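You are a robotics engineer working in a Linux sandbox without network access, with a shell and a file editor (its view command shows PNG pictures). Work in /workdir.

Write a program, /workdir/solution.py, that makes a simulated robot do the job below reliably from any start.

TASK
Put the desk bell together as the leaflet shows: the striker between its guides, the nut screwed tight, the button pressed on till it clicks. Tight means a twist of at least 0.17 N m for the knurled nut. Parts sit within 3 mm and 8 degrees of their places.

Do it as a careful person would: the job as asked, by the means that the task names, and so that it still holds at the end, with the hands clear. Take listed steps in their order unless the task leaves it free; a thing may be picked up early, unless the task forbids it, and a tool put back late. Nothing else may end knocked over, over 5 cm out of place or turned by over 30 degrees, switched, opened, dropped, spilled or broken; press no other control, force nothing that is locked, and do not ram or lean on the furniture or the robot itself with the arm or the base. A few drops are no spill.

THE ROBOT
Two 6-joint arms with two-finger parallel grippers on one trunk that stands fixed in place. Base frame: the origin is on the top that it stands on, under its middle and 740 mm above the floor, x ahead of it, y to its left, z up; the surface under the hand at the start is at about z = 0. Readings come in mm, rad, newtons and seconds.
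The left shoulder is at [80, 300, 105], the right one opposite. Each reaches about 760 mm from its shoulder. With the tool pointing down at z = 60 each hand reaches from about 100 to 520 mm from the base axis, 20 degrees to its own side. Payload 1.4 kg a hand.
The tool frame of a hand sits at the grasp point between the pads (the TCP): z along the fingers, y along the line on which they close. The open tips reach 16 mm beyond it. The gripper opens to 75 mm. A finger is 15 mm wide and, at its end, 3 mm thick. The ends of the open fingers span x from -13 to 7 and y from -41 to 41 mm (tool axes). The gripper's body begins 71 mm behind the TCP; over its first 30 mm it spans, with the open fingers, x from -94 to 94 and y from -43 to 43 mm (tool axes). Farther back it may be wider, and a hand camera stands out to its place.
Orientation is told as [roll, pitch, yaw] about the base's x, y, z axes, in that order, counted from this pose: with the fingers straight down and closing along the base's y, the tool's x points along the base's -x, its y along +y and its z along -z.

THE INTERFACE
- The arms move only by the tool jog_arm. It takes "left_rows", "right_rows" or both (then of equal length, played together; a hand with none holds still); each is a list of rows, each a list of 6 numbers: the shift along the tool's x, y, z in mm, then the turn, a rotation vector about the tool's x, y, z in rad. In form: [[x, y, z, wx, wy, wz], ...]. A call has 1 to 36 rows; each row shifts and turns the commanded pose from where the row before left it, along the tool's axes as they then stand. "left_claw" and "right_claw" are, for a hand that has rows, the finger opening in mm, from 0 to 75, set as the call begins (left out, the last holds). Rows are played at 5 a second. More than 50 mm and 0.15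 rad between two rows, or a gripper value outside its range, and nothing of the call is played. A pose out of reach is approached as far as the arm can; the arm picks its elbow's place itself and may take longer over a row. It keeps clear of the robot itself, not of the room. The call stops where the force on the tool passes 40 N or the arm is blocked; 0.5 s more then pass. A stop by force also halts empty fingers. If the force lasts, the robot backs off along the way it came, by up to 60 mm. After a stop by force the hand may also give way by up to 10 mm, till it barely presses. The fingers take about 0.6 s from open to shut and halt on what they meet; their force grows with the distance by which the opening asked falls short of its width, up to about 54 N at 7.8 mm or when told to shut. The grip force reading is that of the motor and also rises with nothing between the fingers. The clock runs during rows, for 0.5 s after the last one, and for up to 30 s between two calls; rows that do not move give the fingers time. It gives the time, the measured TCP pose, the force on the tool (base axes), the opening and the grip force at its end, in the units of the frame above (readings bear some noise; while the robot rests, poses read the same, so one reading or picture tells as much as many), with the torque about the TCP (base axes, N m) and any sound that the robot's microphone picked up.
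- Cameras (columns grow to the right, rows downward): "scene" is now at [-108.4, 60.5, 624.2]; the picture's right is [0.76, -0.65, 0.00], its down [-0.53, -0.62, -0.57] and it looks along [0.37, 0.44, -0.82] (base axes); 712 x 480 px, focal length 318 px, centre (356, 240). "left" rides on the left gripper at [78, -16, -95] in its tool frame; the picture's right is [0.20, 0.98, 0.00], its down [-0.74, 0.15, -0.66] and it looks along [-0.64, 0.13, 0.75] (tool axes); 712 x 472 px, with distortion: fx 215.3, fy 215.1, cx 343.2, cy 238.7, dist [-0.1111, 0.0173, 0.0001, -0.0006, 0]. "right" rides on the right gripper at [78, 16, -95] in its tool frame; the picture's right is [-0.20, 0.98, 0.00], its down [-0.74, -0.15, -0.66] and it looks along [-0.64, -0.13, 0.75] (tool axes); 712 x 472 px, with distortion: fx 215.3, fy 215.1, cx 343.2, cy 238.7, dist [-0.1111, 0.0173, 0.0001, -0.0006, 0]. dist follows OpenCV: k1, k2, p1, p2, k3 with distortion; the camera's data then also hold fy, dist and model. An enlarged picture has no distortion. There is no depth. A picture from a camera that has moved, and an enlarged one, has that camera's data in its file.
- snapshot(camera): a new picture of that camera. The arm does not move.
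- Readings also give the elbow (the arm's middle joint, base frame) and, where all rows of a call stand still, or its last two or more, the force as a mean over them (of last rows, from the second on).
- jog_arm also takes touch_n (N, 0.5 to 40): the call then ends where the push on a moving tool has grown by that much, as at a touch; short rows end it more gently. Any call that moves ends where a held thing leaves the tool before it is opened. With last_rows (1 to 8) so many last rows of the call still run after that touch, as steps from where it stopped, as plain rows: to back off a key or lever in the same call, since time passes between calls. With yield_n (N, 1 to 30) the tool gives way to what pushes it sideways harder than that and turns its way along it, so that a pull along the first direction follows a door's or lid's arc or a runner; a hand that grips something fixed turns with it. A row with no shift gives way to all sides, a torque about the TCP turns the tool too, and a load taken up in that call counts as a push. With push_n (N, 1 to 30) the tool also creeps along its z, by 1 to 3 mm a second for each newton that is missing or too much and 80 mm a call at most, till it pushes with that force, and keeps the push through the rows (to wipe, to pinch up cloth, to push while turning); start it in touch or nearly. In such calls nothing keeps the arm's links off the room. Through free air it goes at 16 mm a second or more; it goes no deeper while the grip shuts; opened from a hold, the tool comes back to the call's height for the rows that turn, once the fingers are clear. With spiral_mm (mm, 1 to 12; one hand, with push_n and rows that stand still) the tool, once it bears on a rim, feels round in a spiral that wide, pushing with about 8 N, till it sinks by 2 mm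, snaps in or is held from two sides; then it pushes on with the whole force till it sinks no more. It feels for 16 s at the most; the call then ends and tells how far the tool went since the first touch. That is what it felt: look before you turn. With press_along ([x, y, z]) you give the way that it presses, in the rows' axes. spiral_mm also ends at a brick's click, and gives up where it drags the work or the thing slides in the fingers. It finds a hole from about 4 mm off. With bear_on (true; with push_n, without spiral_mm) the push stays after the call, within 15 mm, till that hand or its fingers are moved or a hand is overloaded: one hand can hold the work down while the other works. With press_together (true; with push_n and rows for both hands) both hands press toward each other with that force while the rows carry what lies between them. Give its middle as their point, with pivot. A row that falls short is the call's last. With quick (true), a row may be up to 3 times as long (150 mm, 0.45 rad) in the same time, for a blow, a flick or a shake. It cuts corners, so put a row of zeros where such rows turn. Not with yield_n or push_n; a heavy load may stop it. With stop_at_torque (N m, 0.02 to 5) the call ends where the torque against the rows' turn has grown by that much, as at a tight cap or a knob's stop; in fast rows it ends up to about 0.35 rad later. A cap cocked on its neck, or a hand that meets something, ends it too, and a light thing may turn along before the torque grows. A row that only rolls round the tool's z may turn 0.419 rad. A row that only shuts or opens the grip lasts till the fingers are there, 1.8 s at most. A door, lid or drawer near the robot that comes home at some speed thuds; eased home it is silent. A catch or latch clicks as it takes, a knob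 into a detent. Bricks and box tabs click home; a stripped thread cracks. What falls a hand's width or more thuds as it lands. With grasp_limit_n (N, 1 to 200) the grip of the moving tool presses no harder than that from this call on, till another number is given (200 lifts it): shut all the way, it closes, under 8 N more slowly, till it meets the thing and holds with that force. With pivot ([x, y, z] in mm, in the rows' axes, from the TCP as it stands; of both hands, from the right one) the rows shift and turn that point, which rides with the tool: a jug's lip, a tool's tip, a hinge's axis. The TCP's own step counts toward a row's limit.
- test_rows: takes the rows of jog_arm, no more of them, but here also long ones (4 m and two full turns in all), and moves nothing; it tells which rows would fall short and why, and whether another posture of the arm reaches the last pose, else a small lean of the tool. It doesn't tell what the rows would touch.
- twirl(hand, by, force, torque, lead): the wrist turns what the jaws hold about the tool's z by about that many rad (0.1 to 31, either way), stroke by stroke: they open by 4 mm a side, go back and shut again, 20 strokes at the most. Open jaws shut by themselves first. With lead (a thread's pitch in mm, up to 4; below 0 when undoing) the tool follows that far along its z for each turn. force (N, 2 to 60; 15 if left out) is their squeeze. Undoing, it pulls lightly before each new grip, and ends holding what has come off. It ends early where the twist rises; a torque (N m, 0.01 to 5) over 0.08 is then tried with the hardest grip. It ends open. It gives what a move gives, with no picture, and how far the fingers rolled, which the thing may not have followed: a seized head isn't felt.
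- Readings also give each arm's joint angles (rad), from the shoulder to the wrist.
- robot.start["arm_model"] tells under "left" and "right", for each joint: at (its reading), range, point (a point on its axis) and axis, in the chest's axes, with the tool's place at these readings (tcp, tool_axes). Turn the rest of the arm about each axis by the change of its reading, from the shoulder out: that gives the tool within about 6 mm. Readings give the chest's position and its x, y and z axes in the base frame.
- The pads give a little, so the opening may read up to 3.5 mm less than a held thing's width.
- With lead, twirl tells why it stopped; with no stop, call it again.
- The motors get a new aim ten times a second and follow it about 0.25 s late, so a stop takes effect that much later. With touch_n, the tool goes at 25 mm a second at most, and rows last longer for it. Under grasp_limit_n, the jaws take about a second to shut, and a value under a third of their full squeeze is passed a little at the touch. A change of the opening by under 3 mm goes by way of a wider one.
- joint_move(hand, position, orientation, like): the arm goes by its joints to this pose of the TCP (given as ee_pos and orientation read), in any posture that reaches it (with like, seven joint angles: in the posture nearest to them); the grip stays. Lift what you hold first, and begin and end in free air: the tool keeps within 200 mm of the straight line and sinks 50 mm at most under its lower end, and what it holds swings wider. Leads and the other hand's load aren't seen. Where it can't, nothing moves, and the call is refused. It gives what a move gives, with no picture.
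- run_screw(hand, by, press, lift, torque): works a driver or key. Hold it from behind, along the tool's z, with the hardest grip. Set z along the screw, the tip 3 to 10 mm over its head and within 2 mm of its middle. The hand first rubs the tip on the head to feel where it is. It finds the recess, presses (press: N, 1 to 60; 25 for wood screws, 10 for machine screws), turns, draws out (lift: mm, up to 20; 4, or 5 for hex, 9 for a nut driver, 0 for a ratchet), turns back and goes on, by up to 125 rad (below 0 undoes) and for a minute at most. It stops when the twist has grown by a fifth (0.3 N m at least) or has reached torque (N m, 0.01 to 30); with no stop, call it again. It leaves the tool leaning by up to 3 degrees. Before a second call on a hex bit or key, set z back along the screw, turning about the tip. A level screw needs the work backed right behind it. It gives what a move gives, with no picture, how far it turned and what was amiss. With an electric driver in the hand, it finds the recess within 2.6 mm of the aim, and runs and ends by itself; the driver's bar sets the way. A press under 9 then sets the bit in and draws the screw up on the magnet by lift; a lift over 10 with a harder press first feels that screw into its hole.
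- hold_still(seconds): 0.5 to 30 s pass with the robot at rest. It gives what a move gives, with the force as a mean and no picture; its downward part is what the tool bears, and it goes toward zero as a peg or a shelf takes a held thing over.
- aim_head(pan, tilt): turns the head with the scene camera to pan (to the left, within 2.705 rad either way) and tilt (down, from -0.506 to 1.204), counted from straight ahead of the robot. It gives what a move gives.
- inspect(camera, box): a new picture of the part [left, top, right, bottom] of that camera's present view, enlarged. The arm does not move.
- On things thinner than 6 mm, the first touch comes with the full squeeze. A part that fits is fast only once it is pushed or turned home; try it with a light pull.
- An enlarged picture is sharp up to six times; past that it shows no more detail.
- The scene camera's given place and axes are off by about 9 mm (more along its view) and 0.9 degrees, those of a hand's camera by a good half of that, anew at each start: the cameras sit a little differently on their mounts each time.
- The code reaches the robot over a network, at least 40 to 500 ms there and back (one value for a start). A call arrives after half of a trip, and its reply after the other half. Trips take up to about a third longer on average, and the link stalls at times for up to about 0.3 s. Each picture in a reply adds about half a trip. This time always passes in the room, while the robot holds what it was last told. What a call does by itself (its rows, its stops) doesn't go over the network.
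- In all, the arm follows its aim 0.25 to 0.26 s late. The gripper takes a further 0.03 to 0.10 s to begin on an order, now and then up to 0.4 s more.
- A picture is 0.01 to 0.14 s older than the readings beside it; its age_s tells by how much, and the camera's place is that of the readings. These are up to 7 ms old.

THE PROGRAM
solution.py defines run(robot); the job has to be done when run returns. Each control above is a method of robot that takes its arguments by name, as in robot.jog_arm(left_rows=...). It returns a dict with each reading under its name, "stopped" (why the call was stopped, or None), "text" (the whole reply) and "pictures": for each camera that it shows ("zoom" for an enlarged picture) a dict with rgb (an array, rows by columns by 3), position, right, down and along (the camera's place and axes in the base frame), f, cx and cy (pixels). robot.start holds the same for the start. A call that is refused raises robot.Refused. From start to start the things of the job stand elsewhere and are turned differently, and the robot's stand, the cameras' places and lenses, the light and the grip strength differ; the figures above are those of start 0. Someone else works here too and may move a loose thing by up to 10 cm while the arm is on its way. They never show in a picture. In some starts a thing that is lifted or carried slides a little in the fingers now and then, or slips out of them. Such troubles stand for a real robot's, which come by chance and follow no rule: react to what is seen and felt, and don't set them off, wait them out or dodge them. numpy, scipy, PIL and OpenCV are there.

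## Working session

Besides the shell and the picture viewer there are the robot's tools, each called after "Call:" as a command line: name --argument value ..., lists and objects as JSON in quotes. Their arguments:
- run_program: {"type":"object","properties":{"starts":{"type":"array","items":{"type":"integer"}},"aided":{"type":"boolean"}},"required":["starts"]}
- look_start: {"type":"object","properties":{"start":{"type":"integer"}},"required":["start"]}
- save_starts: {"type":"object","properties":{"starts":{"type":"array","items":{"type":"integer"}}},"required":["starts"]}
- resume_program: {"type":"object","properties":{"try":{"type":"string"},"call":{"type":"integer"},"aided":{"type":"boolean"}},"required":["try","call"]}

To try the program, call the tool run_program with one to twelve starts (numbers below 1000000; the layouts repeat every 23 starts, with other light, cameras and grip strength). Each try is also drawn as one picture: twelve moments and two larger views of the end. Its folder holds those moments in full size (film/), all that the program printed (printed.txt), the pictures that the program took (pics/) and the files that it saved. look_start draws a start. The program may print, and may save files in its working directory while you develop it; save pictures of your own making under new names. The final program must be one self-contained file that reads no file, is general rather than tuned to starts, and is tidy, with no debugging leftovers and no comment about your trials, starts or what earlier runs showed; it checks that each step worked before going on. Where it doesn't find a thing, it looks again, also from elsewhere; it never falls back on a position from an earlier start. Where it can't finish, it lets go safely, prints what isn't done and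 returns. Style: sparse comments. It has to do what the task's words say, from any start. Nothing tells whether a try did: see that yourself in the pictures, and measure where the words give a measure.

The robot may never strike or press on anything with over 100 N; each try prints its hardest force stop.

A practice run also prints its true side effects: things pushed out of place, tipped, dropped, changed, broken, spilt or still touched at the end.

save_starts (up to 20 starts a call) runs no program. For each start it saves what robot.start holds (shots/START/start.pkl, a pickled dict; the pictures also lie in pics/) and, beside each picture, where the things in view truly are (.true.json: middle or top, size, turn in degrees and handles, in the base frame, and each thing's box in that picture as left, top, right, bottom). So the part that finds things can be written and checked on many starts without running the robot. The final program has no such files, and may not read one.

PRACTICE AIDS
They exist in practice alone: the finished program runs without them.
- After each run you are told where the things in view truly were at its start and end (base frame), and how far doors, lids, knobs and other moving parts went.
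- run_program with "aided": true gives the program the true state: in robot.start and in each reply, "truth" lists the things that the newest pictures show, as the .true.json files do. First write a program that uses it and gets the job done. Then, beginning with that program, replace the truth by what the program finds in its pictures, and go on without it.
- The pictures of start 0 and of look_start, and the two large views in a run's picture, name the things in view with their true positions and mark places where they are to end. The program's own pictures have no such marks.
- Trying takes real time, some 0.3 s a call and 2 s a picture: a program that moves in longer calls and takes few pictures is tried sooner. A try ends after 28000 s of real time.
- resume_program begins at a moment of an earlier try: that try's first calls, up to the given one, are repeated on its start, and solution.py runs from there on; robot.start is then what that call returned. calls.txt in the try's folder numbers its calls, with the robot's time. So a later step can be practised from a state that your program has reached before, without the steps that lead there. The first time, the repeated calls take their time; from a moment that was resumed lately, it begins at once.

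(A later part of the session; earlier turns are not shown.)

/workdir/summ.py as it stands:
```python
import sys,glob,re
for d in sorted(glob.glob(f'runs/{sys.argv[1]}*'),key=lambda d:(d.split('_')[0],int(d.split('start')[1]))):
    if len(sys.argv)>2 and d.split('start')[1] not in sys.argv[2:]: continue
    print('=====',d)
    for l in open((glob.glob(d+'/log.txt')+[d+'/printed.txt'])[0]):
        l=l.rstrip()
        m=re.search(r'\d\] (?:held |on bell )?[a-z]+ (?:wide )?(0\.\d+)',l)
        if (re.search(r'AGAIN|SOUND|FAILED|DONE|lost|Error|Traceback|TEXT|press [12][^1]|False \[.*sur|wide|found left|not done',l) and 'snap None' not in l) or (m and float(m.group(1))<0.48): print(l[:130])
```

```bash
cd /workdir && python summ.py 070 | head -80; ls runs/070_start432; wc -l src/*.py
```

```text
===== runs/070_start425
 248.0 [69] gong 0.442 True [287.5  188.99  -0.06] 0.000 moved [-3.72 -0.24 -0.06] sur 4.785 scale 0.984
DONE
===== runs/070_start426
 251.8 [72] gong 0.233 False [269.65 326.97  -0.01] -168.750 moved [0. 0. 0.] sur 0.316 scale 0.999
 251.8 [73] gong 0.221 False [269.65 326.97  -0.01] -168.750 moved [0. 0. 0.] sur 0.316 scale 0.913
 251.8 AGAIN the gong is not where it was
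 263.0 found left gong 0.672 [362.22 334.66  -0.  ] 0.000
 641.4 [134] plunger 0.492 False [457.85 474.5    8.  ] 0.011 moved [0. 0. 0.] sur 47.113 scale 0.935
 736.0 press 16 [0.2, 1.0, 13.2] [ 1.82  0.22 68.95] True
DONE
===== runs/070_start427
DONE
===== runs/070_start428
  63.9 AGAIN the hand can not get over the foot
  76.7 found left spacer 0.679 [ 91.85 475.3   -0.  ] -0.001
 721.3 [143] plunger 0.449 True [207.2  366.72   7.89] -153.741 moved [-0.01 -0.2  -0.03] sur 3.506 scale 0.992
 729.5 [145] held plunger 0.294 d [-0.24 -0.12 -0.27] [ 0.14 -0.15 -0.  ] y 0.122 scale 0.997
 729.5 [146] held plunger wide 0.632 d [-1.05 -0.41 -6.78] [-1.21 -8.11 -0.08] y 0.408 scale 0.961
 841.0 press 16 [0.1, 1.4, 14.0] [-1.11  2.3  70.61] False
DONE
===== runs/070_start429
 365.2 SOUND/STOP jog_arm None stopped in row 10 (left hand): the held thing left the tool; the commanded pose is now the measured
 365.2 TEXT jog_arm ['stopped in row 10 (left hand): the held thing left the tool; the commanded pose is now the measured one']
 366.2 AGAIN the arm was stopped on its way
 366.2 lost nut 0.000 [224.75 259.66  76.79]
 372.3 found left nut 0.802 [212.29 302.97   0.  ] -0.001
 452.5 AGAIN the nut does not sit right
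 490.3 AGAIN the nut had to be stood up
 502.8 found left nut0 0.850 [497.48 411.55   0.  ] -75.716
 528.5 AGAIN the nut is not to be made out
 534.2 found left nut0 0.798 [475.81 405.49   0.  ] 104.535
 559.1 AGAIN the nut is not to be made out
 564.7 found left nut0 0.855 [470.57 406.72  -0.  ] -74.790
 589.4 AGAIN the nut is not to be made out
 595.0 found left nut0 0.781 [439.1  397.49   0.  ] -72.592
 620.0 AGAIN the nut is not to be made out
 625.7 found left nut0 0.738 [441.6  397.67   0.  ] -72.841
 650.5 AGAIN the nut is not to be made out
 656.0 found left nut0 0.585 [510.44 418.43   0.  ] 104.472
 692.1 [211] nut 0.140 False [502.   443.65   9.91] -118.332 moved [0. 0. 0.] sur 0.000 scale 0.960
 692.1 [212] nut 0.215 False [502.   443.65   9.91] -118.332 moved [0. 0. 0.] sur 0.000 scale 0.923
 692.1 AGAIN the nut is not where it was
 702.7 found left nut0 0.599 [463.37 452.     0.  ] 151.364
 737.1 [232] nut 0.186 False [474.02 459.27   4.9 ] -118.299 moved [0. 0. 0.] sur 0.000 scale 0.957
 737.1 [233] nut 0.263 False [474.02 459.27   4.9 ] -118.299 moved [0. 0. 0.] sur 0.000 scale 0.957
 737.1 AGAIN the nut is not where it was
 759.8 found left nut0 0.803 [321.71 365.22   0.  ] 89.320
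 828.9 AGAIN the nut had to be stood up
 839.8 found left nut 0.805 [320.74 368.79   0.  ] -0.000
1220.9 [322] plunger 0.329 False [471.62 424.33   8.  ] 0.016 moved [0. 0. 0.] sur 0.852 scale 0.936
1220.9 [323] plunger 0.372 False [471.62 424.33   8.  ] 0.016 moved [0. 0. 0.] sur 0.852 scale 1.018
1220.9 AGAIN the plunger is not where it was
1245.1 found left plunger 0.586 [480.61 431.49   8.  ] 0.006
1260.9 [326] plunger 0.477 True [480.05 432.85   8.03] -157.494 moved [-0.21 -0.2  -0.  ] sur 2.474 scale 1.001
1263.8 [327] plunger 0.420 True [479.97 432.35   8.03] -157.494 moved [-0.08 -0.49 -0.01] sur 4.331 scale 1.002
1270.0 [328] held plunger 0.450 d [-1.03 -0.11 -1.48] [ 0.57  0.13 -0.  ] y 0.103 scale 0.987
DONE
===== runs/070_start430
 158.7 [48] washer 0.344 False [516.86 381.56  14.09] -168.750 moved [0. 0. 0.] sur 14.177 scale 0.995
 208.2 [66] gong 0.467 True [262.9   96.26  -0.  ] 0.000 moved [-5.87 -6.43 -0.  ] sur 0.032 scale 0.999
 596.0 AGAIN the fingers missed the plunger
 601.4 [138] plunger 0.460 True [562.32 467.17   8.16] -179.997 moved [-0.32  0.32 -0.05] sur 23.763 scale 1.009
 676.1 TEXT jog_arm ['left hand out of reach, approached as far as the arm can: row 3 (row 3: joint 4 at its end (1 is at the shou
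 676.9 AGAIN the arm was stopped on its way
DONE
===== runs/070_start431
 104.5 AGAIN the striker has to be gripped anew
DONE
===== runs/070_start432
 731.9 press 16 [0.9, -0.7, 14.2] [-0.33  0.83 75.29] False
 738.0 [171] on bell button 0.201 [-0.03 -0.03 66.73] [-0.14  0.1  66.99] [ 0.05  0.05 -0.  ]
 745.5 [174] on bell button 0.239 [ 0.92 -0.83 64.78] [ 0.57 -1.24 65.89] [-0.01 -0.17  0.  ]
 750.6 [177] on bell button 0.227 [-0.88 -0.19 68.28] [-1.09  0.65 66.6 ] [ 0.12  0.19 -0.  ]
 755.3 [180] on bell button 0.217 [-0.54 -0.88 66.88] [-0.31 -1.03 67.38] [-0.09 -0.05 -0.  ]
 759.6 [183] on bell button 0.215 [-1.67 -0.99 72.48] [-2.89  1.09 70.2 ] [ 0.05 -0.07 -0.  ]
 765.7 [186] on bell button 0.242 [-0.19  0.13 70.23] [ 0.7   1.37 66.28] [ 0.14 -0.31 -0.  ]
 771.2 [189] on bell button 0.175 [ 0.39  1.93 68.9 ] [ 2.56  1.5  66.7 ] [0.03 0.02 0.  ]
 775.7 [192] on bell button 0.224 [-0.84 -0.89 66.17] [-0.36 -1.37 64.9 ] [-0.09  0.13 -0.  ]
 775.7 AGAIN the button does not sit right
calls.txt
cp_beforebutton.txt
cp_beforegong.txt
cp_beforenut.txt
cp_beforeplunger.txt
cp_beforespacer.txt
cp_beforestriker.txt
cp_beforewasher.txt
film
film.png
fits.pkl
log.txt
o001_leaflet.jpg
o002_leaflet.jpg
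o003_fingers.jpg
o004_foot.jpg
o005_foot.jpg
o006_foot.jpg
o007_foot.jpg
o008_foot.jpg
o009_foot.jpg
o010_foot.jpg
o011_striker.jpg
o012_striker.jpg
o013_striker.jpg
o014_striker.jpg
o015_held_striker.jpg
o016_held_striker.jpg
o017_held_striker.jpg
o018_foot.jpg
o019_held_striker.jpg
o020_foot.jpg
o021_held_striker.jpg
o022_foot.jpg
o023_held_striker.jpg
o024_foot.jpg
o025_held_striker.jpg
o026_foot.jpg
o027_held_striker.jpg
o028_foot.jpg
o029_foot.jpg
o030_on_bell_striker.jpg
o031_spacer.jpg
o032_spacer.jpg
o033_spacer.jpg
o034_spacer.jpg
o035_held_spacer.jpg
o036_held_spacer.jpg
o037_held_spacer.jpg
o038_foot.jpg
o039_held_spacer.jpg
o040_foot.jpg
o041_held_spacer.jpg
o042_foot.jpg
o043_held_spacer.jpg
o044_foot.jpg
o045_held_spacer.jpg
o046_foot.jpg
o047_foot.jpg
o048_on_bell_spacer.jpg
o049_washer.jpg
o050_washer.jpg
o051_washer.jpg
o052_washer.jpg
o053_held_washer.jpg
o054_held_washer.jpg
o055_held_washer.jpg
o056_foot.jpg
o057_held_washer.jpg
o058_foot.jpg
o059_held_washer.jpg
o060_foot.jpg
o061_held_washer.jpg
o062_foot.jpg
o063_held_washer.jpg
o064_foot.jpg
o065_foot.jpg
o066_on_bell_washer.jpg
o067_gong.jpg
o068_gong.jpg
o069_gong.jpg
o070_gong.jpg
o071_gong.jpg
o072_gong.jpg
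o073_gong.jpg
o074_gong.jpg
o075_held_gong.jpg
o076_held_gong.jpg
o077_held_gong.jpg
o078_foot.jpg
o079_held_gong.jpg
o080_foot.jpg
o081_held_gong.jpg
o082_foot.jpg
o083_held_gong.jpg
o084_foot.jpg
o085_held_gong.jpg
o086_foot.jpg
o087_held_gong.jpg
o088_foot.jpg
o089_held_gong.jpg
o090_foot.jpg
o091_foot.jpg
o092_on_bell_gong.jpg
o093_nut.jpg
o094_nut.jpg
o095_nut.jpg
o096_nut.jpg
o097_held_nut.jpg
o098_held_nut.jpg
o099_held_nut.jpg
o100_foot.jpg
o101_held_nut.jpg
o102_foot.jpg
o103_held_nut.jpg
o104_foot.jpg
o105_held_nut.jpg
o106_foot.jpg
o107_held_nut.jpg
o108_foot.jpg
o109_foot.jpg
o110_on_bell_nut.jpg
o111_foot.jpg
o112_foot.jpg
o113_foot.jpg
o114_on_bell_nut.jpg
o115_foot.jpg
o116_foot.jpg
o117_on_bell_nut.jpg
o118_foot.jpg
o119_foot.jpg
o120_on_bell_nut.jpg
o121_foot.jpg
o122_foot.jpg
o123_on_bell_nut.jpg
o124_foot.jpg
o125_foot.jpg
o126_on_bell_nut.jpg
o127_foot.jpg
o128_foot.jpg
o129_on_bell_nut.jpg
o130_foot.jpg
o131_foot.jpg
o132_on_bell_nut.jpg
o133_foot.jpg
o134_on_bell_nut.jpg
o135_plunger.jpg
o136_plunger.jpg
o137_plunger.jpg
o138_plunger.jpg
o139_held_plunger.jpg
o140_held_plunger.jpg
o141_foot.jpg
o142_held_plunger.jpg
o143_foot.jpg
o144_held_plunger.jpg
o145_foot.jpg
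o146_held_plunger.jpg
o147_foot.jpg
o148_held_plunger.jpg
o149_foot.jpg
o150_foot.jpg
o151_on_bell_plunger.jpg
o152_button.jpg
o153_button.jpg
o154_button.jpg
o155_button.jpg
o156_held_button.jpg
o157_held_button.jpg
o158_held_button.jpg
o159_foot.jpg
o160_held_button.jpg
o161_foot.jpg
o162_held_button.jpg
o163_foot.jpg
o164_held_button.jpg
o165_foot.jpg
o166_held_button.jpg
o167_foot.jpg
o168_held_button.jpg
o169_foot.jpg
o170_foot.jpg
o171_on_bell_button.jpg
o172_foot.jpg
o173_foot.jpg
o174_on_bell_button.jpg
o175_foot.jpg
o176_foot.jpg
o177_on_bell_button.jpg
o178_foot.jpg
o179_foot.jpg
o180_on_bell_button.jpg
o181_foot.jpg
o182_foot.jpg
o183_on_bell_button.jpg
o184_foot.jpg
o185_foot.jpg
o186_on_bell_button.jpg
o187_foot.jpg
o188_foot.jpg
o189_on_bell_button.jpg
o190_foot.jpg
o191_foot.jpg
o192_on_bell_button.jpg
o193_leaflet.jpg
o194_button.jpg
o195_button.jpg
o196_button.jpg
o197_button.jpg
o198_held_button.jpg
o199_held_button.jpg
o200_held_button.jpg
o201_foot.jpg
o202_held_button.jpg
o203_foot.jpg
o204_held_button.jpg
o205_foot.jpg
o206_held_button.jpg
o207_foot.jpg
o208_held_button.jpg
o209_foot.jpg
o210_held_button.jpg
o211_foot.jpg
o212_held_button.jpg
o213_foot.jpg
o214_held_button.jpg
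o215_foot.jpg
o216_held_button.jpg
o217_foot.jpg
o218_held_button.jpg
o219_foot.jpg
o220_held_button.jpg
o221_foot.jpg
o222_held_button.jpg
o223_foot.jpg
o224_held_button.jpg
o225_foot.jpg
o226_held_button.jpg
o227_foot.jpg
o228_held_button.jpg
o229_foot.jpg
o230_held_button.jpg
o231_foot.jpg
o232_held_button.jpg
o233_foot.jpg
o234_held_button.jpg
o235_foot.jpg
o236_held_button.jpg
o237_foot.jpg
o238_held_button.jpg
o239_foot.jpg
o240_held_button.jpg
o241_foot.jpg
o242_held_button.jpg
o243_foot.jpg
o244_held_button.jpg
o245_foot.jpg
o246_held_button.jpg
o247_foot.jpg
o248_held_button.jpg
o249_foot.jpg
o250_held_button.jpg
o251_foot.jpg
o252_held_button.jpg
o253_foot.jpg
o254_held_button.jpg
o255_foot.jpg
o256_held_button.jpg
o257_foot.jpg
o258_held_button.jpg
o259_foot.jpg
o260_held_button.jpg
o261_foot.jpg
o262_held_button.jpg
o263_foot.jpg
o264_held_button.jpg
o265_foot.jpg
o266_held_button.jpg
o267_foot.jpg
o268_held_button.jpg
o269_foot.jpg
o270_held_button.jpg
o271_foot.jpg
o272_held_button.jpg
o273_foot.jpg
o274_held_button.jpg
o275_foot.jpg
o276_held_button.jpg
o277_foot.jpg
o278_held_button.jpg
o279_foot.jpg
o280_held_button.jpg
o281_foot.jpg
o282_held_button.jpg
o283_foot.jpg
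o284_held_button.jpg
o285_foot.jpg
o286_held_button.jpg
o287_foot.jpg
o288_held_button.jpg
o289_foot.jpg
o290_held_button.jpg
o291_foot.jpg
o292_held_button.jpg
o293_foot.jpg
o294_held_button.jpg
o295_foot.jpg
o296_held_button.jpg
o297_foot.jpg
o298_held_button.jpg
o299_foot.jpg
o300_held_button.jpg
o301_foot.jpg
o302_held_button.jpg
o303_foot.jpg
o304_held_button.jpg
o305_foot.jpg
o306_held_button.jpg
o307_foot.jpg
o308_held_button.jpg
o309_foot.jpg
o310_held_button.jpg
o311_foot.jpg
o312_held_button.jpg
o313_foot.jpg
o314_held_button.jpg
o315_foot.jpg
o316_held_button.jpg
o317_foot.jpg
o318_held_button.jpg
o319_foot.jpg
o320_held_button.jpg
o321_foot.jpg
o322_held_button.jpg
o323_foot.jpg
o324_held_button.jpg
o325_foot.jpg
o326_held_button.jpg
o327_foot.jpg
o328_held_button.jpg
o329_foot.jpg
o330_held_button.jpg
pics
printed.txt
solution.py
   161 src/a_kin.py
   236 src/b_vis.py
   104 src/c_parts.py
   283 src/d_body.py
   186 src/e_plan.py
   209 src/f_eye.py
   201 src/g_scout.py
   529 src/h_job.py
     7 src/t1.py
    16 src/t10.py
    19 src/t11.py
    24 src/t12.py
    14 src/t13.py
    68 src/t14.py
    15 src/t15.py
    19 src/t16.py
    48 src/t2.py
    53 src/t3.py
    24 src/t4.py
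    23 src/t5.py
    46 src/t6.py
    26 src/t7.py
    31 src/t8.py
    10 src/t9.py
    11 src/y_run.py
    78 src/z_dev.py
  2441 totalException ignored on flushing sys.stdout:
BrokenPipeError: [Errno 32] Broken pipe
```

```bash
cd /workdir && cat runs/070_start432/log.txt | tail -120
```

```text
 983.1 [268] held button 0.776 d [0.3  0.07 0.41] [ 0.09 -0.18 -0.  ] y 0.287 scale 1.004
 983.1 [269] foot 0.690 True [284.47 244.71  -0.05] -49.440 moved [ 0.   -0.09  0.  ] sur 0.283 scale 1.000
 983.1 seated [ 0.08  2.17 75.05] 69.000 [-0.6, -0.9, 3.1]
 983.1 AGAIN the button did not go down
 988.1 [270] held button 0.816 d [-0.43 -0.09 -0.53] [-0.15  0.3   0.  ] y 0.423 scale 0.995
 988.1 [271] foot 0.707 True [284.62 244.81  -0.06] -49.440 moved [ 0.15  0.11 -0.01] sur 2.729 scale 0.998
 990.9 [272] held button 0.790 d [0.2  0.07 0.25] [ 0.22 -0.12 -0.  ] y 0.291 scale 1.003
 990.9 [273] foot 0.708 True [284.49 244.6   -0.06] -49.440 moved [-0.13 -0.21  0.01] sur 7.531 scale 1.000
 990.9 aside [-1.17  0.01] gap 2.675 lean [ 0.04 -0.4 ]
 994.6 centred [-0.09  0.26]
 994.6 [274] held button 0.830 d [0.11 0.01 0.14] [-0.03 -0.08 -0.  ] y 0.307 scale 1.001
 994.6 [275] foot 0.716 True [284.47 244.54  -0.06] -49.440 moved [-0.02 -0.06 -0.  ] sur 0.938 scale 0.999
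 994.6 aside [-0.13  0.11] gap 2.695 lean [ 0.2  -0.55]
 996.7 [276] held button 0.763 d [-0.07 -0.03 -0.09] [-0.01  0.15  0.  ] y 0.351 scale 0.999
 996.7 [277] foot 0.698 True [284.54 244.17  -0.05] -49.440 moved [ 0.07 -0.37  0.  ] sur 3.031 scale 1.000
 996.7 entered [ 0.78  1.17 -0.03] [-2.6, 1.6, 6.3]
 998.5 press 6 [0.5, 0.0, 6.2] [-1.34  4.18 75.22] False
 999.5 press 11 [-1.4, 1.0, 9.0] [-1.38  3.54 75.2 ] False
1000.5 press 16 [-0.8, 1.0, 15.9] [-1.95  3.42 74.52] False
1002.5 [278] held button 0.789 d [0.14 0.04 0.17] [-0.03  0.13 -0.  ] y 0.304 scale 1.002
1002.5 [279] foot 0.699 True [284.33 244.97  -0.07] -49.440 moved [-0.21  0.8  -0.01] sur 4.760 scale 0.998
1002.5 seated [ 1.1   1.9  74.76] 69.000 [-1.4, -0.2, 2.0]
1002.5 AGAIN the button did not go down
1007.4 [280] held button 0.828 d [-0.37 -0.1  -0.44] [0.05 0.15 0.  ] y 0.428 scale 0.996
1007.4 [281] foot 0.717 True [284.54 245.18  -0.07] -49.440 moved [ 0.21  0.21 -0.01] sur 5.936 scale 1.000
1010.1 [282] held button 0.789 d [0.04 0.02 0.03] [ 0.04 -0.16 -0.  ] y 0.356 scale 1.000
1010.1 [283] foot 0.715 True [284.38 244.85  -0.06] -49.440 moved [-0.16 -0.33  0.01] sur 22.506 scale 0.999
1010.1 aside [ 0.66 -0.58] gap 4.944 lean [-0.09 -0.25]
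1022.2 centred [ 0.22 -0.03]
1022.2 [284] held button 0.783 d [-0.07 -0.01 -0.11] [-0.07  0.05  0.  ] y 0.371 scale 0.999
1022.2 [285] foot 0.724 True [284.33 244.83  -0.06] -49.440 moved [-0.05 -0.02 -0.  ] sur 2.367 scale 1.000
1022.2 aside [-0.06  0.14] gap 5.283 lean [-0.35 -0.21]
1024.2 [286] held button 0.759 d [0.19 0.01 0.25] [-0.02 -0.11 -0.  ] y 0.345 scale 1.002
1024.2 [287] foot 0.712 True [284.32 244.79  -0.07] -49.440 moved [-0.01 -0.04 -0.01] sur 0.821 scale 0.998
1024.2 entered [ 0.55  0.39 -0.44] [-2.7, 1.0, 5.7]
1026.0 press 6 [0.2, -0.6, 6.6] [-0.98  2.79 75.42] False
1027.0 press 11 [-0.5, -1.0, 10.4] [-1.85  3.49 75.22] False
1028.0 press 16 [-0.1, -0.3, 13.9] [-2.05  2.63 74.67] False
1030.0 [288] held button 0.768 d [-0.02  0.02 -0.03] [-0.09  0.16  0.  ] y 0.358 scale 1.000
1030.0 [289] foot 0.702 True [284.72 245.27  -0.07] -49.440 moved [ 0.4   0.47 -0.  ] sur 2.164 scale 0.999
1030.0 seated [ 0.34  1.26 74.81] 69.000 [0.4, -1.2, 3.3]
1030.0 AGAIN the button did not go down
1034.9 [290] held button 0.817 d [-0.31 -0.08 -0.36] [-0.11  0.04 -0.  ] y 0.435 scale 0.996
1034.9 [291] foot 0.701 True [284.77 245.25  -0.07] -49.440 moved [ 0.05 -0.01  0.  ] sur 0.379 scale 1.000
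1037.8 [292] held button 0.768 d [-0.2  -0.06 -0.29] [-0.05  0.06 -0.  ] y 0.448 scale 0.997
1037.8 [293] foot 0.721 True [284.74 245.14  -0.06] -49.440 moved [-0.04 -0.11  0.01] sur 3.534 scale 1.001
1037.8 aside [ 1.51 -0.18] gap 6.357 lean [ 0.12 -0.19]
1047.0 centred [0.06 0.19]
1047.0 [294] held button 0.797 d [-0.11 -0.02 -0.19] [ 0.   -0.03  0.  ] y 0.436 scale 0.998
1047.0 [295] foot 0.724 True [284.55 244.89  -0.06] -49.440 moved [-0.19 -0.24  0.  ] sur 21.866 scale 0.999
1047.0 aside [-0.68 -0.48] gap 6.643 lean [-0.45 -0.57]
1062.6 centred [0.38 1.09]
1062.6 [296] held button 0.779 d [-0.07 -0.02 -0.11] [ 0.01  0.   -0.  ] y 0.435 scale 0.999
1062.6 [297] foot 0.704 True [284.64 245.02  -0.06] -49.440 moved [ 0.09  0.13 -0.  ] sur 5.234 scale 1.000
1062.6 aside [0.79 1.6 ] gap 6.611 lean [-0.02  0.12]
1068.9 centred [-0.17 -0.2 ]
1068.9 [298] held button 0.774 d [-0.1  -0.05 -0.15] [0.   0.05 0.  ] y 0.479 scale 0.999
1068.9 [299] foot 0.722 True [284.65 244.91  -0.07] -49.440 moved [ 0.01 -0.11 -0.  ] sur 3.015 scale 0.999
1068.9 aside [-0.04 -0.54] gap 7.443 lean [-0.4  -0.71]
1070.9 [300] held button 0.796 d [0.15 0.04 0.16] [ 0.08 -0.01  0.  ] y 0.416 scale 1.002
1070.9 [301] foot 0.687 True [284.46 244.56  -0.06] -49.440 moved [-0.18 -0.36  0.  ] sur 2.742 scale 1.000
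1070.9 entered [-0.2   1.2  -0.44] [-3.2, 2.1, 5.2]
1072.7 press 6 [-0.5, 0.1, 5.0] [-2.57  3.94 75.3 ] False
1073.7 press 11 [0.7, 0.0, 8.3] [-2.37  3.46 74.99] False
1074.7 press 16 [0.7, -1.3, 16.7] [-3.13  3.44 74.61] False
1076.7 [302] held button 0.786 d [0.17 0.03 0.26] [0.14 0.02 0.  ] y 0.408 scale 1.002
1076.7 [303] foot 0.698 True [284.36 245.31  -0.06] -49.440 moved [-0.11  0.76  0.  ] sur 3.453 scale 1.001
1076.7 seated [-0.17  1.8  74.82] 69.000 [0.4, -0.1, 3.2]
1076.7 AGAIN the button did not go down
1081.6 [304] held button 0.798 d [-0.12  0.   -0.15] [-0.18 -0.12 -0.  ] y 0.434 scale 0.999
1081.6 [305] foot 0.720 True [284.53 245.45  -0.07] -49.440 moved [ 0.18  0.14 -0.01] sur 3.684 scale 0.999
1084.5 [306] held button 0.782 d [0.21 0.06 0.22] [ 0.35 -0.15 -0.  ] y 0.357 scale 1.002
1084.5 [307] foot 0.715 True [284.48 245.21  -0.06] -49.440 moved [-0.06 -0.24  0.01] sur 13.342 scale 1.000
1084.5 aside [ 1.24 -1.33] gap 4.172 lean [ 0.39 -0.27]
1089.5 centred [ 0.28 -0.09]
1089.5 [308] held button 0.802 d [0.13 0.02 0.17] [-0.02  0.05 -0.  ] y 0.368 scale 1.002
1089.5 [309] foot 0.715 True [284.46 245.1   -0.06] -49.440 moved [-0.01 -0.11  0.  ] sur 3.354 scale 0.999
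1089.5 aside [ 0.24 -0.37] gap 4.093 lean [ 0.15 -0.07]
1091.7 [310] held button 0.745 d [0.31 0.01 0.38] [-0.08 -0.17  0.  ] y 0.383 scale 1.004
1091.7 [311] foot 0.715 True [284.26 244.56  -0.06] -49.440 moved [-0.21 -0.54 -0.  ] sur 5.083 scale 0.998
1091.7 entered [-0.01  0.87 -0.44] [-2.8, 1.4, 4.5]
1093.6 press 6 [0.2, 0.4, 6.4] [-2.2   3.41 75.19] False
1094.6 press 11 [-0.4, 0.9, 8.6] [-2.48  3.74 74.95] False
1095.6 press 16 [-1.4, 0.3, 14.0] [-2.55  3.58 74.63] False
1097.6 [312] held button 0.779 d [-0.07 -0.01 -0.05] [-0.12  0.15 -0.  ] y 0.441 scale 0.999
1097.6 [313] foot 0.700 True [284.46 245.09  -0.06] -49.440 moved [ 0.21  0.53 -0.  ] sur 1.707 scale 1.000
1097.6 seated [-0.15  1.91 74.82] 69.000 [0.2, -0.3, 2.6]
1097.6 AGAIN the button did not go down
1102.5 [314] held button 0.787 d [-0.25 -0.02 -0.33] [0.11 0.03 0.  ] y 0.453 scale 0.997
1102.5 [315] foot 0.712 True [284.53 245.11  -0.06] -49.440 moved [0.07 0.03 0.  ] sur 0.475 scale 1.000
1105.4 [316] held button 0.788 d [-0.02  0.01 -0.05] [-0.03  0.01  0.  ] y 0.404 scale 1.000
1105.4 [317] foot 0.709 True [284.52 244.93  -0.06] -49.440 moved [-0.01 -0.18  0.  ] sur 6.753 scale 0.999
1105.4 aside [ 0.29 -0.18] gap 4.775 lean [-0.25  0.06]
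1107.4 [318] held button 0.732 d [0.21 0.03 0.25] [-0.16 -0.07 -0.  ] y 0.369 scale 1.003
1107.4 [319] foot 0.710 True [284.36 245.08  -0.06] -49.440 moved [-0.17  0.14 -0.  ] sur 1.695 scale 1.000
1107.4 entered [-0.14  0.91 -0.21] [-3.4, 1.2, 3.8]
1109.3 press 6 [-0.3, 0.8, 3.9] [-1.68  2.41 75.34] False
1110.3 press 11 [1.1, 0.0, 9.0] [-1.78  2.34 74.99] False
1111.3 press 16 [0.0, 1.4, 15.2] [-2.38  2.01 74.22] False
1113.3 [320] held button 0.768 d [0.1  0.01 0.14] [-0.12 -0.04 -0.  ] y 0.384 scale 1.001
1113.3 [321] foot 0.698 True [284.44 244.95  -0.06] -49.440 moved [ 0.09 -0.13  0.  ] sur 0.431 scale 1.000
1113.3 seated [-0.12  1.39 74.86] 69.000 [0.4, 0.0, 2.5]
1113.3 AGAIN the button did not go down
1118.3 [322] held button 0.807 d [-0.27 -0.04 -0.31] [-0.04  0.17 -0.  ] y 0.440 scale 0.997
1118.3 [323] foot 0.703 True [284.62 245.12  -0.07] -49.440 moved [ 0.17  0.17 -0.01] sur 4.193 scale 0.999
1121.2 [324] held button 0.801 d [-0.19 -0.04 -0.26] [ 0.01  0.11 -0.  ] y 0.447 scale 0.998
1121.2 [325] foot 0.723 True [284.68 245.21  -0.07] -49.440 moved [ 0.06  0.09 -0.01] sur 3.914 scale 0.999
1121.2 aside [0.23 0.25] gap 6.842 lean [-0.02  0.3 ]
1123.3 [326] held button 0.730 d [0.17 0.05 0.19] [ 0.42 -0.08 -0.  ] y 0.368 scale 1.002
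1123.3 [327] foot 0.714 True [284.48 244.68  -0.07] -49.440 moved [-0.2  -0.53  0.  ] sur 4.515 scale 0.999
1123.3 entered [ 0.5   0.43 -0.41] [-3.0, 2.0, 5.1]
1125.1 press 6 [1.3, -0.1, 5.6] [-1.04  2.41 75.43] False
1126.1 press 11 [0.4, 0.8, 8.6] [-1.84  2.92 75.18] False
1127.1 press 16 [0.2, 0.8, 14.6] [-2.13  2.27 74.89] False
1129.1 [328] held button 0.718 d [0.29 0.01 0.38] [-0.06 -0.13  0.  ] y 0.378 scale 1.004
1129.1 [329] foot 0.708 True [284.24 245.01  -0.07] -49.440 moved [-0.24  0.33 -0.  ] sur 0.893 scale 1.000
1129.1 seated [ 0.28  1.4  74.85] 69.000 [0.1, 0.5, 2.4]
1129.1 AGAIN the button did not go down
FAILED the button did not go down
1139.3 [330] held button 0.851 d [0.25 0.08 0.36] [-0.1   0.46 -0.  ] y 0.342 scale 1.003
```

```bash
cd /workdir && grep -n "" runs/070_start432/log.txt | sed -n '/on bell nut/,$p' | grep -v "^\S* *\S* \[[0-9]*\] foot" | sed -n 1,140p | cut -c1-170
```

```text
176: 372.9 [110] on bell nut 0.656 [ 0.04  0.03 49.99] [-0.06  0.09 50.31] [-0.18  0.34 -0.  ]
177: 374.5 sweep 0 4.000
181: 391.5 [114] on bell nut 0.713 [-0.01 -0.03 49.86] [ 0.16 -0.1  49.96] [-0.33 -0.77 -0.  ]
182: 396.5 regrip [2.03 0.46 0.19] [-0.08 -0.5   0.63]
183: 410.4 twists [0, 0.0, 0.07, 0.03, 0.07, 0.06, 0.05] [0.9, -1.4, 18.4] 23.800
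186: 425.6 [117] on bell nut 0.726 [-0.02 -0.06 49.01] [ 0.03 -0.05 48.96] [-0.01 -0.76  0.  ]
187: 441.3 regrip [ 1.72 -2.39  1.14] [ 0.04  0.33 -0.02]
188: 455.2 twists [0, 0.01, 0.1, 0.07, 0.04, 0.06, 0.08] [1.8, -1.2, 19.2] 23.000
191: 470.4 [120] on bell nut 0.764 [-0.01 -0.04 48.2 ] [ 0.01 -0.03 48.1 ] [-0.07 -0.78 -0.  ]
192: 474.1 regrip [-0.17 -2.93  0.33] [-0.58 -0.35 -0.68]
193: 487.9 twists [0, -0.05, 0.05, 0.05, 0.08, 0.1, 0.11] [3.0, -0.3, 18.6] 23.800
196: 503.1 [123] on bell nut 0.728 [-0.01 -0.03 47.4 ] [ 0.12 -0.07 47.45] [-0.23 -0.78 -0.  ]
197: 503.1 regrip [ 0.13 -0.4   0.42] [ 0.13 -0.4   0.42]
198: 517.8 twists [0, 0.08, 0.04, 0.04, 0.07, 0.07, 0.04] [2.5, 0.5, 19.7] 23.800
201: 533.0 [126] on bell nut 0.724 [-0.02 -0.07 46.53] [-0.12 -0.02 46.29] [-0.07 -0.63  0.  ]
202: 535.3 regrip [ 1.64 -1.47  1.38] [-0.28  0.15  1.04]
203: 549.3 twists [0, 0.01, 0.07, 0.05, 0.12, 0.12, 0.15] [2.6, -1.4, 17.8] 23.000
206: 564.6 [129] on bell nut 0.708 [-0.02 -0.08 45.78] [-0.22  0.01 45.39] [-0.   -0.68 -0.  ]
207: 572.5 regrip [-0.43 -0.88  0.33] [-0.34  0.19 -0.2 ]
208: 591.8 twists [0, -0.04, 0.06, 0.09, 0.06, 0.05, 0.06, 0.07, 0.06, 0.03, 0.04, 0.05, 0.06, 0.09, 0.08, 0.08] [2.3, -1.8, 19.0] 23.800
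211: 607.1 [132] on bell nut 0.741 [-0.02 -0.06 44.84] [-0.19  0.01 44.56] [ 0.08 -0.23  0.  ]
212: 609.3 regrip [ 0.92 -1.37  1.14] [0.57 0.32 0.75]
213: 620.2 twists [0, 0.0, 0.1, 0.04, 0.08, 0.2, 0.24, 0.32, 0.38, 0.48] [-3.5, 1.1, 18.2] 23.800
215: 625.4 [134] on bell nut 0.808 [ 0.01 -0.   44.39] [ 0.02 -0.1  44.48] [-0.36 -0.14 -0.  ]
216:checkpoint beforeplunger after call 459
217: 631.2 [135] plunger 0.647 True [452.9  387.9    7.98] 0.013 moved [-4.39  2.6  -0.02] sur 0.711 scale 0.995
218: 631.2 grip plunger 0.120 9.000 False [-0.22  0.58  1.3   1.15  1.57 -0.02]
219: 633.8 [136] plunger 0.630 True [452.67 388.04   7.98] -168.737 moved [-0.23  0.15 -0.  ] sur 0.412 scale 1.001
220: 636.0 [137] plunger 0.661 True [452.66 387.62   7.99] -168.737 moved [-0.01 -0.43  0.01] sur 5.454 scale 1.004
221: 638.2 [138] plunger 0.662 True [452.39 387.58   7.99] -168.737 moved [-0.26 -0.04  0.  ] sur 0.916 scale 1.004
222: 638.2 miss [-1.96  0.74 -0.21] 1.105
223: 638.2 before [ 2.06 -1.09 -0.2 ]
224: 641.4 shut 7.900 27.500
225: 643.6 [139] held plunger 0.516 d [ 0.48 -0.06  0.66] [-0.66  0.25 -0.  ] y 0.055 scale 1.006
226: 649.3 [140] held plunger 0.573 d [-0.85 -0.1  -1.11] [ 0.21 -0.38  0.  ] y 0.246 scale 0.989
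228: 652.2 [142] held plunger 0.637 d [-0.98 -0.09 -1.05] [-0.03 -0.45 -0.  ] y 0.220 scale 0.989
230: 652.2 aside [-1.55  0.73] gap 3.668 lean [0.03 0.39]
231: 667.9 centred [-0.26 -0.5 ]
232: 667.9 [144] held plunger 0.535 d [-0.58 -0.07 -0.6 ] [-0.17  0.17  0.  ] y 0.164 scale 0.994
234: 667.9 aside [ 0.15 -0.22] gap 3.692 lean [ 0.35 -0.13]
235: 670.0 [146] held plunger 0.690 d [-0.64 -0.27 -0.81] [ 0.58 -0.27  0.  ] y 0.371 scale 0.992
237: 670.0 entered [-0.53 -0.46 -8.86] [-1.4, 0.3, -0.6]
238: 672.5 [148] held plunger 0.702 d [-0.01  0.01  0.01] [ 0.32 -0.28 -0.  ] y 0.258 scale 1.000
240: 672.5 seated [-0.04  0.23 18.72] 20.000 [4.2, 0.8, 1.2]
242: 676.5 [151] on bell plunger 0.707 [ 0.23  0.23 19.07] [-0.5   0.89 17.84] [-0.05  0.06 -0.  ]
243:checkpoint beforebutton after call 502
244: 686.7 [152] button 0.871 True [101.19 118.83  -0.03] -0.001 moved [ 4.24 -4.09 -0.03] sur 1.452 scale 0.991
245: 686.7 grip button 0 16 False [ 1.28 -0.08  2.34  0.88  1.57  0.3 ]
246: 690.0 [153] button 0.580 True [101.56 119.29   0.02] 123.749 moved [0.37 0.45 0.05] sur 2.131 scale 1.007
247: 692.2 [154] button 0.619 True [101.89 119.47   0.05] 123.749 moved [0.33 0.18 0.03] sur 6.970 scale 1.004
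248: 694.4 [155] button 0.614 True [101.82 119.31   0.07] 123.749 moved [-0.07 -0.16  0.02] sur 1.496 scale 1.005
249: 694.4 miss [ 0.86  0.33 -0.54] 0.897
250: 694.4 before [-0.2  -0.9  -0.53]
251: 697.1 shut 14.800 35.700
252: 697.1 [156] held button 0.662 d [-0.31  0.34 -1.17] [0.34 0.17 0.  ] y 0.575 scale 0.992
253: 699.6 [157] held button 0.732 d [0.02 0.07 0.17] [0.11 0.39 0.  ] y 0.436 scale 1.001
254: 704.0 [158] held button 0.830 d [-0.39 -0.12 -0.44] [-0.45 -0.08  0.  ] y 0.561 scale 0.995
256: 706.8 [160] held button 0.813 d [ 0.02  0.01 -0.02] [ 0.05 -0.12 -0.  ] y 0.496 scale 1.000
258: 706.8 aside [-1.24  1.31] gap 3.570 lean [ 0.01 -0.24]
259: 722.4 centred [-0.39 -0.53]
260: 722.4 [162] held button 0.767 d [0.11 0.05 0.11] [ 0.1  -0.13 -0.  ] y 0.448 scale 1.001
262: 722.4 aside [-0.41 -0.84] gap 5.141 lean [-0.04 -1.36]
263: 726.1 centred [0.04 0.3 ]
264: 726.1 [164] held button 0.788 d [ 0.07 -0.01  0.11] [ 0.17 -0.16  0.  ] y 0.476 scale 1.001
266: 726.1 aside [-0.11  0.  ] gap 4.970 lean [ 0.14 -1.45]
267: 728.1 [166] held button 0.826 d [0.38 0.05 0.45] [-0.27 -0.17  0.  ] y 0.439 scale 1.005
269: 728.1 entered [-0.59  0.65 -2.86] [-3.0, 1.9, 3.0]
270: 729.9 press 6 [-0.3, 0.2, 4.2] [-0.97  1.28 75.01] False
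271: 730.9 press 11 [0.9, -0.6, 9.6] [-0.85  1.08 75.24] False
272: 731.9 press 16 [0.9, -0.7, 14.2] [-0.33  0.83 75.29] False
273: 733.9 [168] held button 0.817 d [0.14 0.03 0.24] [-0.1   0.13  0.  ] y 0.467 scale 1.002
275: 733.9 seated [-0.92  1.31 72.33] 69.000 [0.0, -0.2, 2.9]
277: 738.0 [171] on bell button 0.201 [-0.03 -0.03 66.73] [-0.14  0.1  66.99] [ 0.05  0.05 -0.  ]
280: 745.5 [174] on bell button 0.239 [ 0.92 -0.83 64.78] [ 0.57 -1.24 65.89] [-0.01 -0.17  0.  ]
283: 750.6 [177] on bell button 0.227 [-0.88 -0.19 68.28] [-1.09  0.65 66.6 ] [ 0.12  0.19 -0.  ]
286: 755.3 [180] on bell button 0.217 [-0.54 -0.88 66.88] [-0.31 -1.03 67.38] [-0.09 -0.05 -0.  ]
289: 759.6 [183] on bell button 0.215 [-1.67 -0.99 72.48] [-2.89  1.09 70.2 ] [ 0.05 -0.07 -0.  ]
292: 765.7 [186] on bell button 0.242 [-0.19  0.13 70.23] [ 0.7   1.37 66.28] [ 0.14 -0.31 -0.  ]
295: 771.2 [189] on bell button 0.175 [ 0.39  1.93 68.9 ] [ 2.56  1.5  66.7 ] [0.03 0.02 0.  ]
298: 775.7 [192] on bell button 0.224 [-0.84 -0.89 66.17] [-0.36 -1.37 64.9 ] [-0.09  0.13 -0.  ]
299: 775.7 AGAIN the button does not sit right
300: 791.8 [193] leaflet 0.648 [510.14  79.17]
301: 791.8 found scene button 0.871 [295.05 376.61  -0.  ] -0.000
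302: 806.6 [194] button 0.853 True [292.8  376.96  -0.01] -0.000 moved [-2.26  0.35 -0.01] sur 0.091 scale 0.998
303: 806.6 grip button 0 16 False [-0.33  0.15  2.1   0.89  1.57  0.06]
304: 809.5 [195] button 0.779 True [291.88 378.01   0.04] -157.500 moved [-0.91  1.05  0.05] sur 9.947 scale 1.008
305: 811.9 [196] button 0.756 True [291.7  378.28   0.07] -157.500 moved [-0.19  0.27  0.03] sur 3.912 scale 1.006
306: 814.1 [197] button 0.643 True [292.13 377.72   0.14] -157.500 moved [ 0.43 -0.56  0.07] sur 16.542 scale 1.013
307: 814.1 miss [2.07 0.42 0.98] -0.397
308: 814.1 before [-2.12  0.39  1.  ]
309: 816.8 shut 14.800 37.500
310: 816.8 [198] held button 0.809 d [ 0.22 -0.7   0.82] [-0.21  0.44 -0.  ] y 0.302 scale 1.005
311: 819.3 [199] held button 0.852 d [0.06 0.04 0.15] [0.08 0.13 0.  ] y 0.305 scale 1.001
312: 826.9 [200] held button 0.813 d [-0.52 -0.12 -0.71] [-0.14 -0.12 -0.  ] y 0.439 scale 0.993
314: 829.7 [202] held button 0.808 d [0.09 0.   0.04] [ 0.01 -0.32  0.  ] y 0.354 scale 1.001
316: 829.7 aside [-0.17 -0.21] gap 2.655 lean [ 0.08 -0.25]
317: 831.7 [204] held button 0.712 d [-0.1  -0.02 -0.12] [ 0.23 -0.03 -0.  ] y 0.385 scale 0.999
319: 831.7 entered [ 0.61  0.88 -0.09] [-4.1, 1.0, 5.7]
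320: 833.5 press 6 [0.1, -0.6, 6.6] [-0.98  2.63 75.37] False
321: 834.5 press 11 [-0.3, -0.2, 9.0] [-1.17  2.94 75.28] False
322: 835.5 press 16 [-1.0, 0.4, 17.6] [-1.22  3.23 75.2 ] False
323: 837.5 [206] held button 0.747 d [0.12 0.05 0.16] [ 0.03 -0.11 -0.  ] y 0.318 scale 1.002
325: 837.5 seated [ 0.47  1.83 75.16] 69.000 [0.3, 0.2, 2.2]
326: 837.5 AGAIN the button did not go down
327: 842.5 [208] held button 0.814 d [-0.41 -0.1  -0.47] [-0.23  0.19 -0.  ] y 0.437 scale 0.995
329: 845.3 [210] held button 0.772 d [0.09 0.05 0.06] [ 0.17 -0.14 -0.  ] y 0.325 scale 1.001
331: 845.3 aside [ 0.59 -0.47] gap 3.721 lean [ 0.22 -0.3 ]
332: 850.3 centred [-0.16 -0.07]
333: 850.3 [212] held button 0.762 d [0.17 0.04 0.2 ] [ 0.05 -0.06 -0.  ] y 0.290 scale 1.002
335: 850.3 aside [-0.49 -0.42] gap 3.887 lean [-0.04 -0.55]
336: 859.5 centred [-0.17 -0.22]
337: 859.5 [214] held button 0.760 d [0.13 0.01 0.18] [-0.01 -0.03 -0.  ] y 0.299 scale 1.002
339: 859.5 aside [-0.35 -0.42] gap 3.924 lean [ 0.   -0.53]
340: 861.5 [216] held button 0.784 d [-0.21 -0.1  -0.22] [-0.13  0.26 -0.  ] y 0.421 scale 0.998
342: 861.5 entered [ 0.41  2.05 -0.09] [-2.6, 1.2, 5.2]
343: 863.4 press 6 [1.6, 1.8, 6.5] [-1.74  4.54 75.53] False
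344: 864.4 press 11 [1.0, 0.2, 8.7] [-2.34  4.25 74.83] False
345: 865.4 press 16 [0.4, 0.3, 15.1] [-2.36  4.15 75.  ] False
346: 867.4 [218] held button 0.798 d [-0.03 -0.   -0.06] [-0.28  0.02 -0.  ] y 0.394 scale 1.000
348: 867.4 seated [ 0.36  2.73 74.97] 69.000 [0.6, 0.7, 2.3]
349: 867.4 AGAIN the button did not go down
350: 872.2 [220] held button 0.790 d [-0.34 -0.05 -0.46] [ 0.44 -0.   -0.  ] y 0.441 scale 0.996
352: 875.1 [222] held button 0.768 d [-0.01  0.01 -0.02] [ 0.04 -0.1  -0.  ] y 0.382 scale 1.000
354: 875.1 aside [-0.1  -0.05] gap 4.431 lean [ 0.18 -0.23]
355: 877.1 [224] held button 0.737 d [ 0.03 -0.04  0.02] [-0.03  0.02  0.  ] y 0.422 scale 1.000
357: 877.1 entered [ 0.42  0.9  -0.42] [-2.7, 1.4, 5.1]
358: 878.9 press 6 [0.7, 1.2, 6.4] [-1.94  3.63 75.27] False
359: 879.9 press 11 [1.3, 0.7, 9.1] [-2.53  3.4  75.  ] False
360: 880.9 press 16 [-0.3, -0.4, 13.5] [-2.99  3.95 74.77] False
361: 882.9 [226] held button 0.761 d [0.3  0.09 0.37] [ 0.06 -0.16 -0.  ] y 0.331 scale 1.004
363: 882.9 seated [ 0.15  1.66 74.97] 69.000 [0.3, 0.6, 3.4]
364: 882.9 AGAIN the button did not go down
365: 887.7 [228] held button 0.816 d [-0.28 -0.03 -0.3 ] [-0.1   0.13  0.  ] y 0.407 scale 0.997
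367: 890.6 [230] held button 0.776 d [0.11 0.02 0.11] [-0.02 -0.04  0.  ] y 0.346 scale 1.001
369: 890.6 aside [ 0.96 -0.53] gap 5.050 lean [-0.06  0.04]
370: 901.2 centred [-0.3  -0.06]
371: 901.2 [232] held button 0.772 d [-0.06 -0.02 -0.07] [-0.07  0.06 -0.  ] y 0.380 scale 0.999
373: 901.2 aside [-0.73 -0.57] gap 5.651 lean [-0.55 -0.13]
374: 910.5 centred [-0.14  0.14]
375: 910.5 [234] held button 0.798 d [-0.2  -0.07 -0.25] [-0.06  0.11 -0.  ] y 0.441 scale 0.997
```

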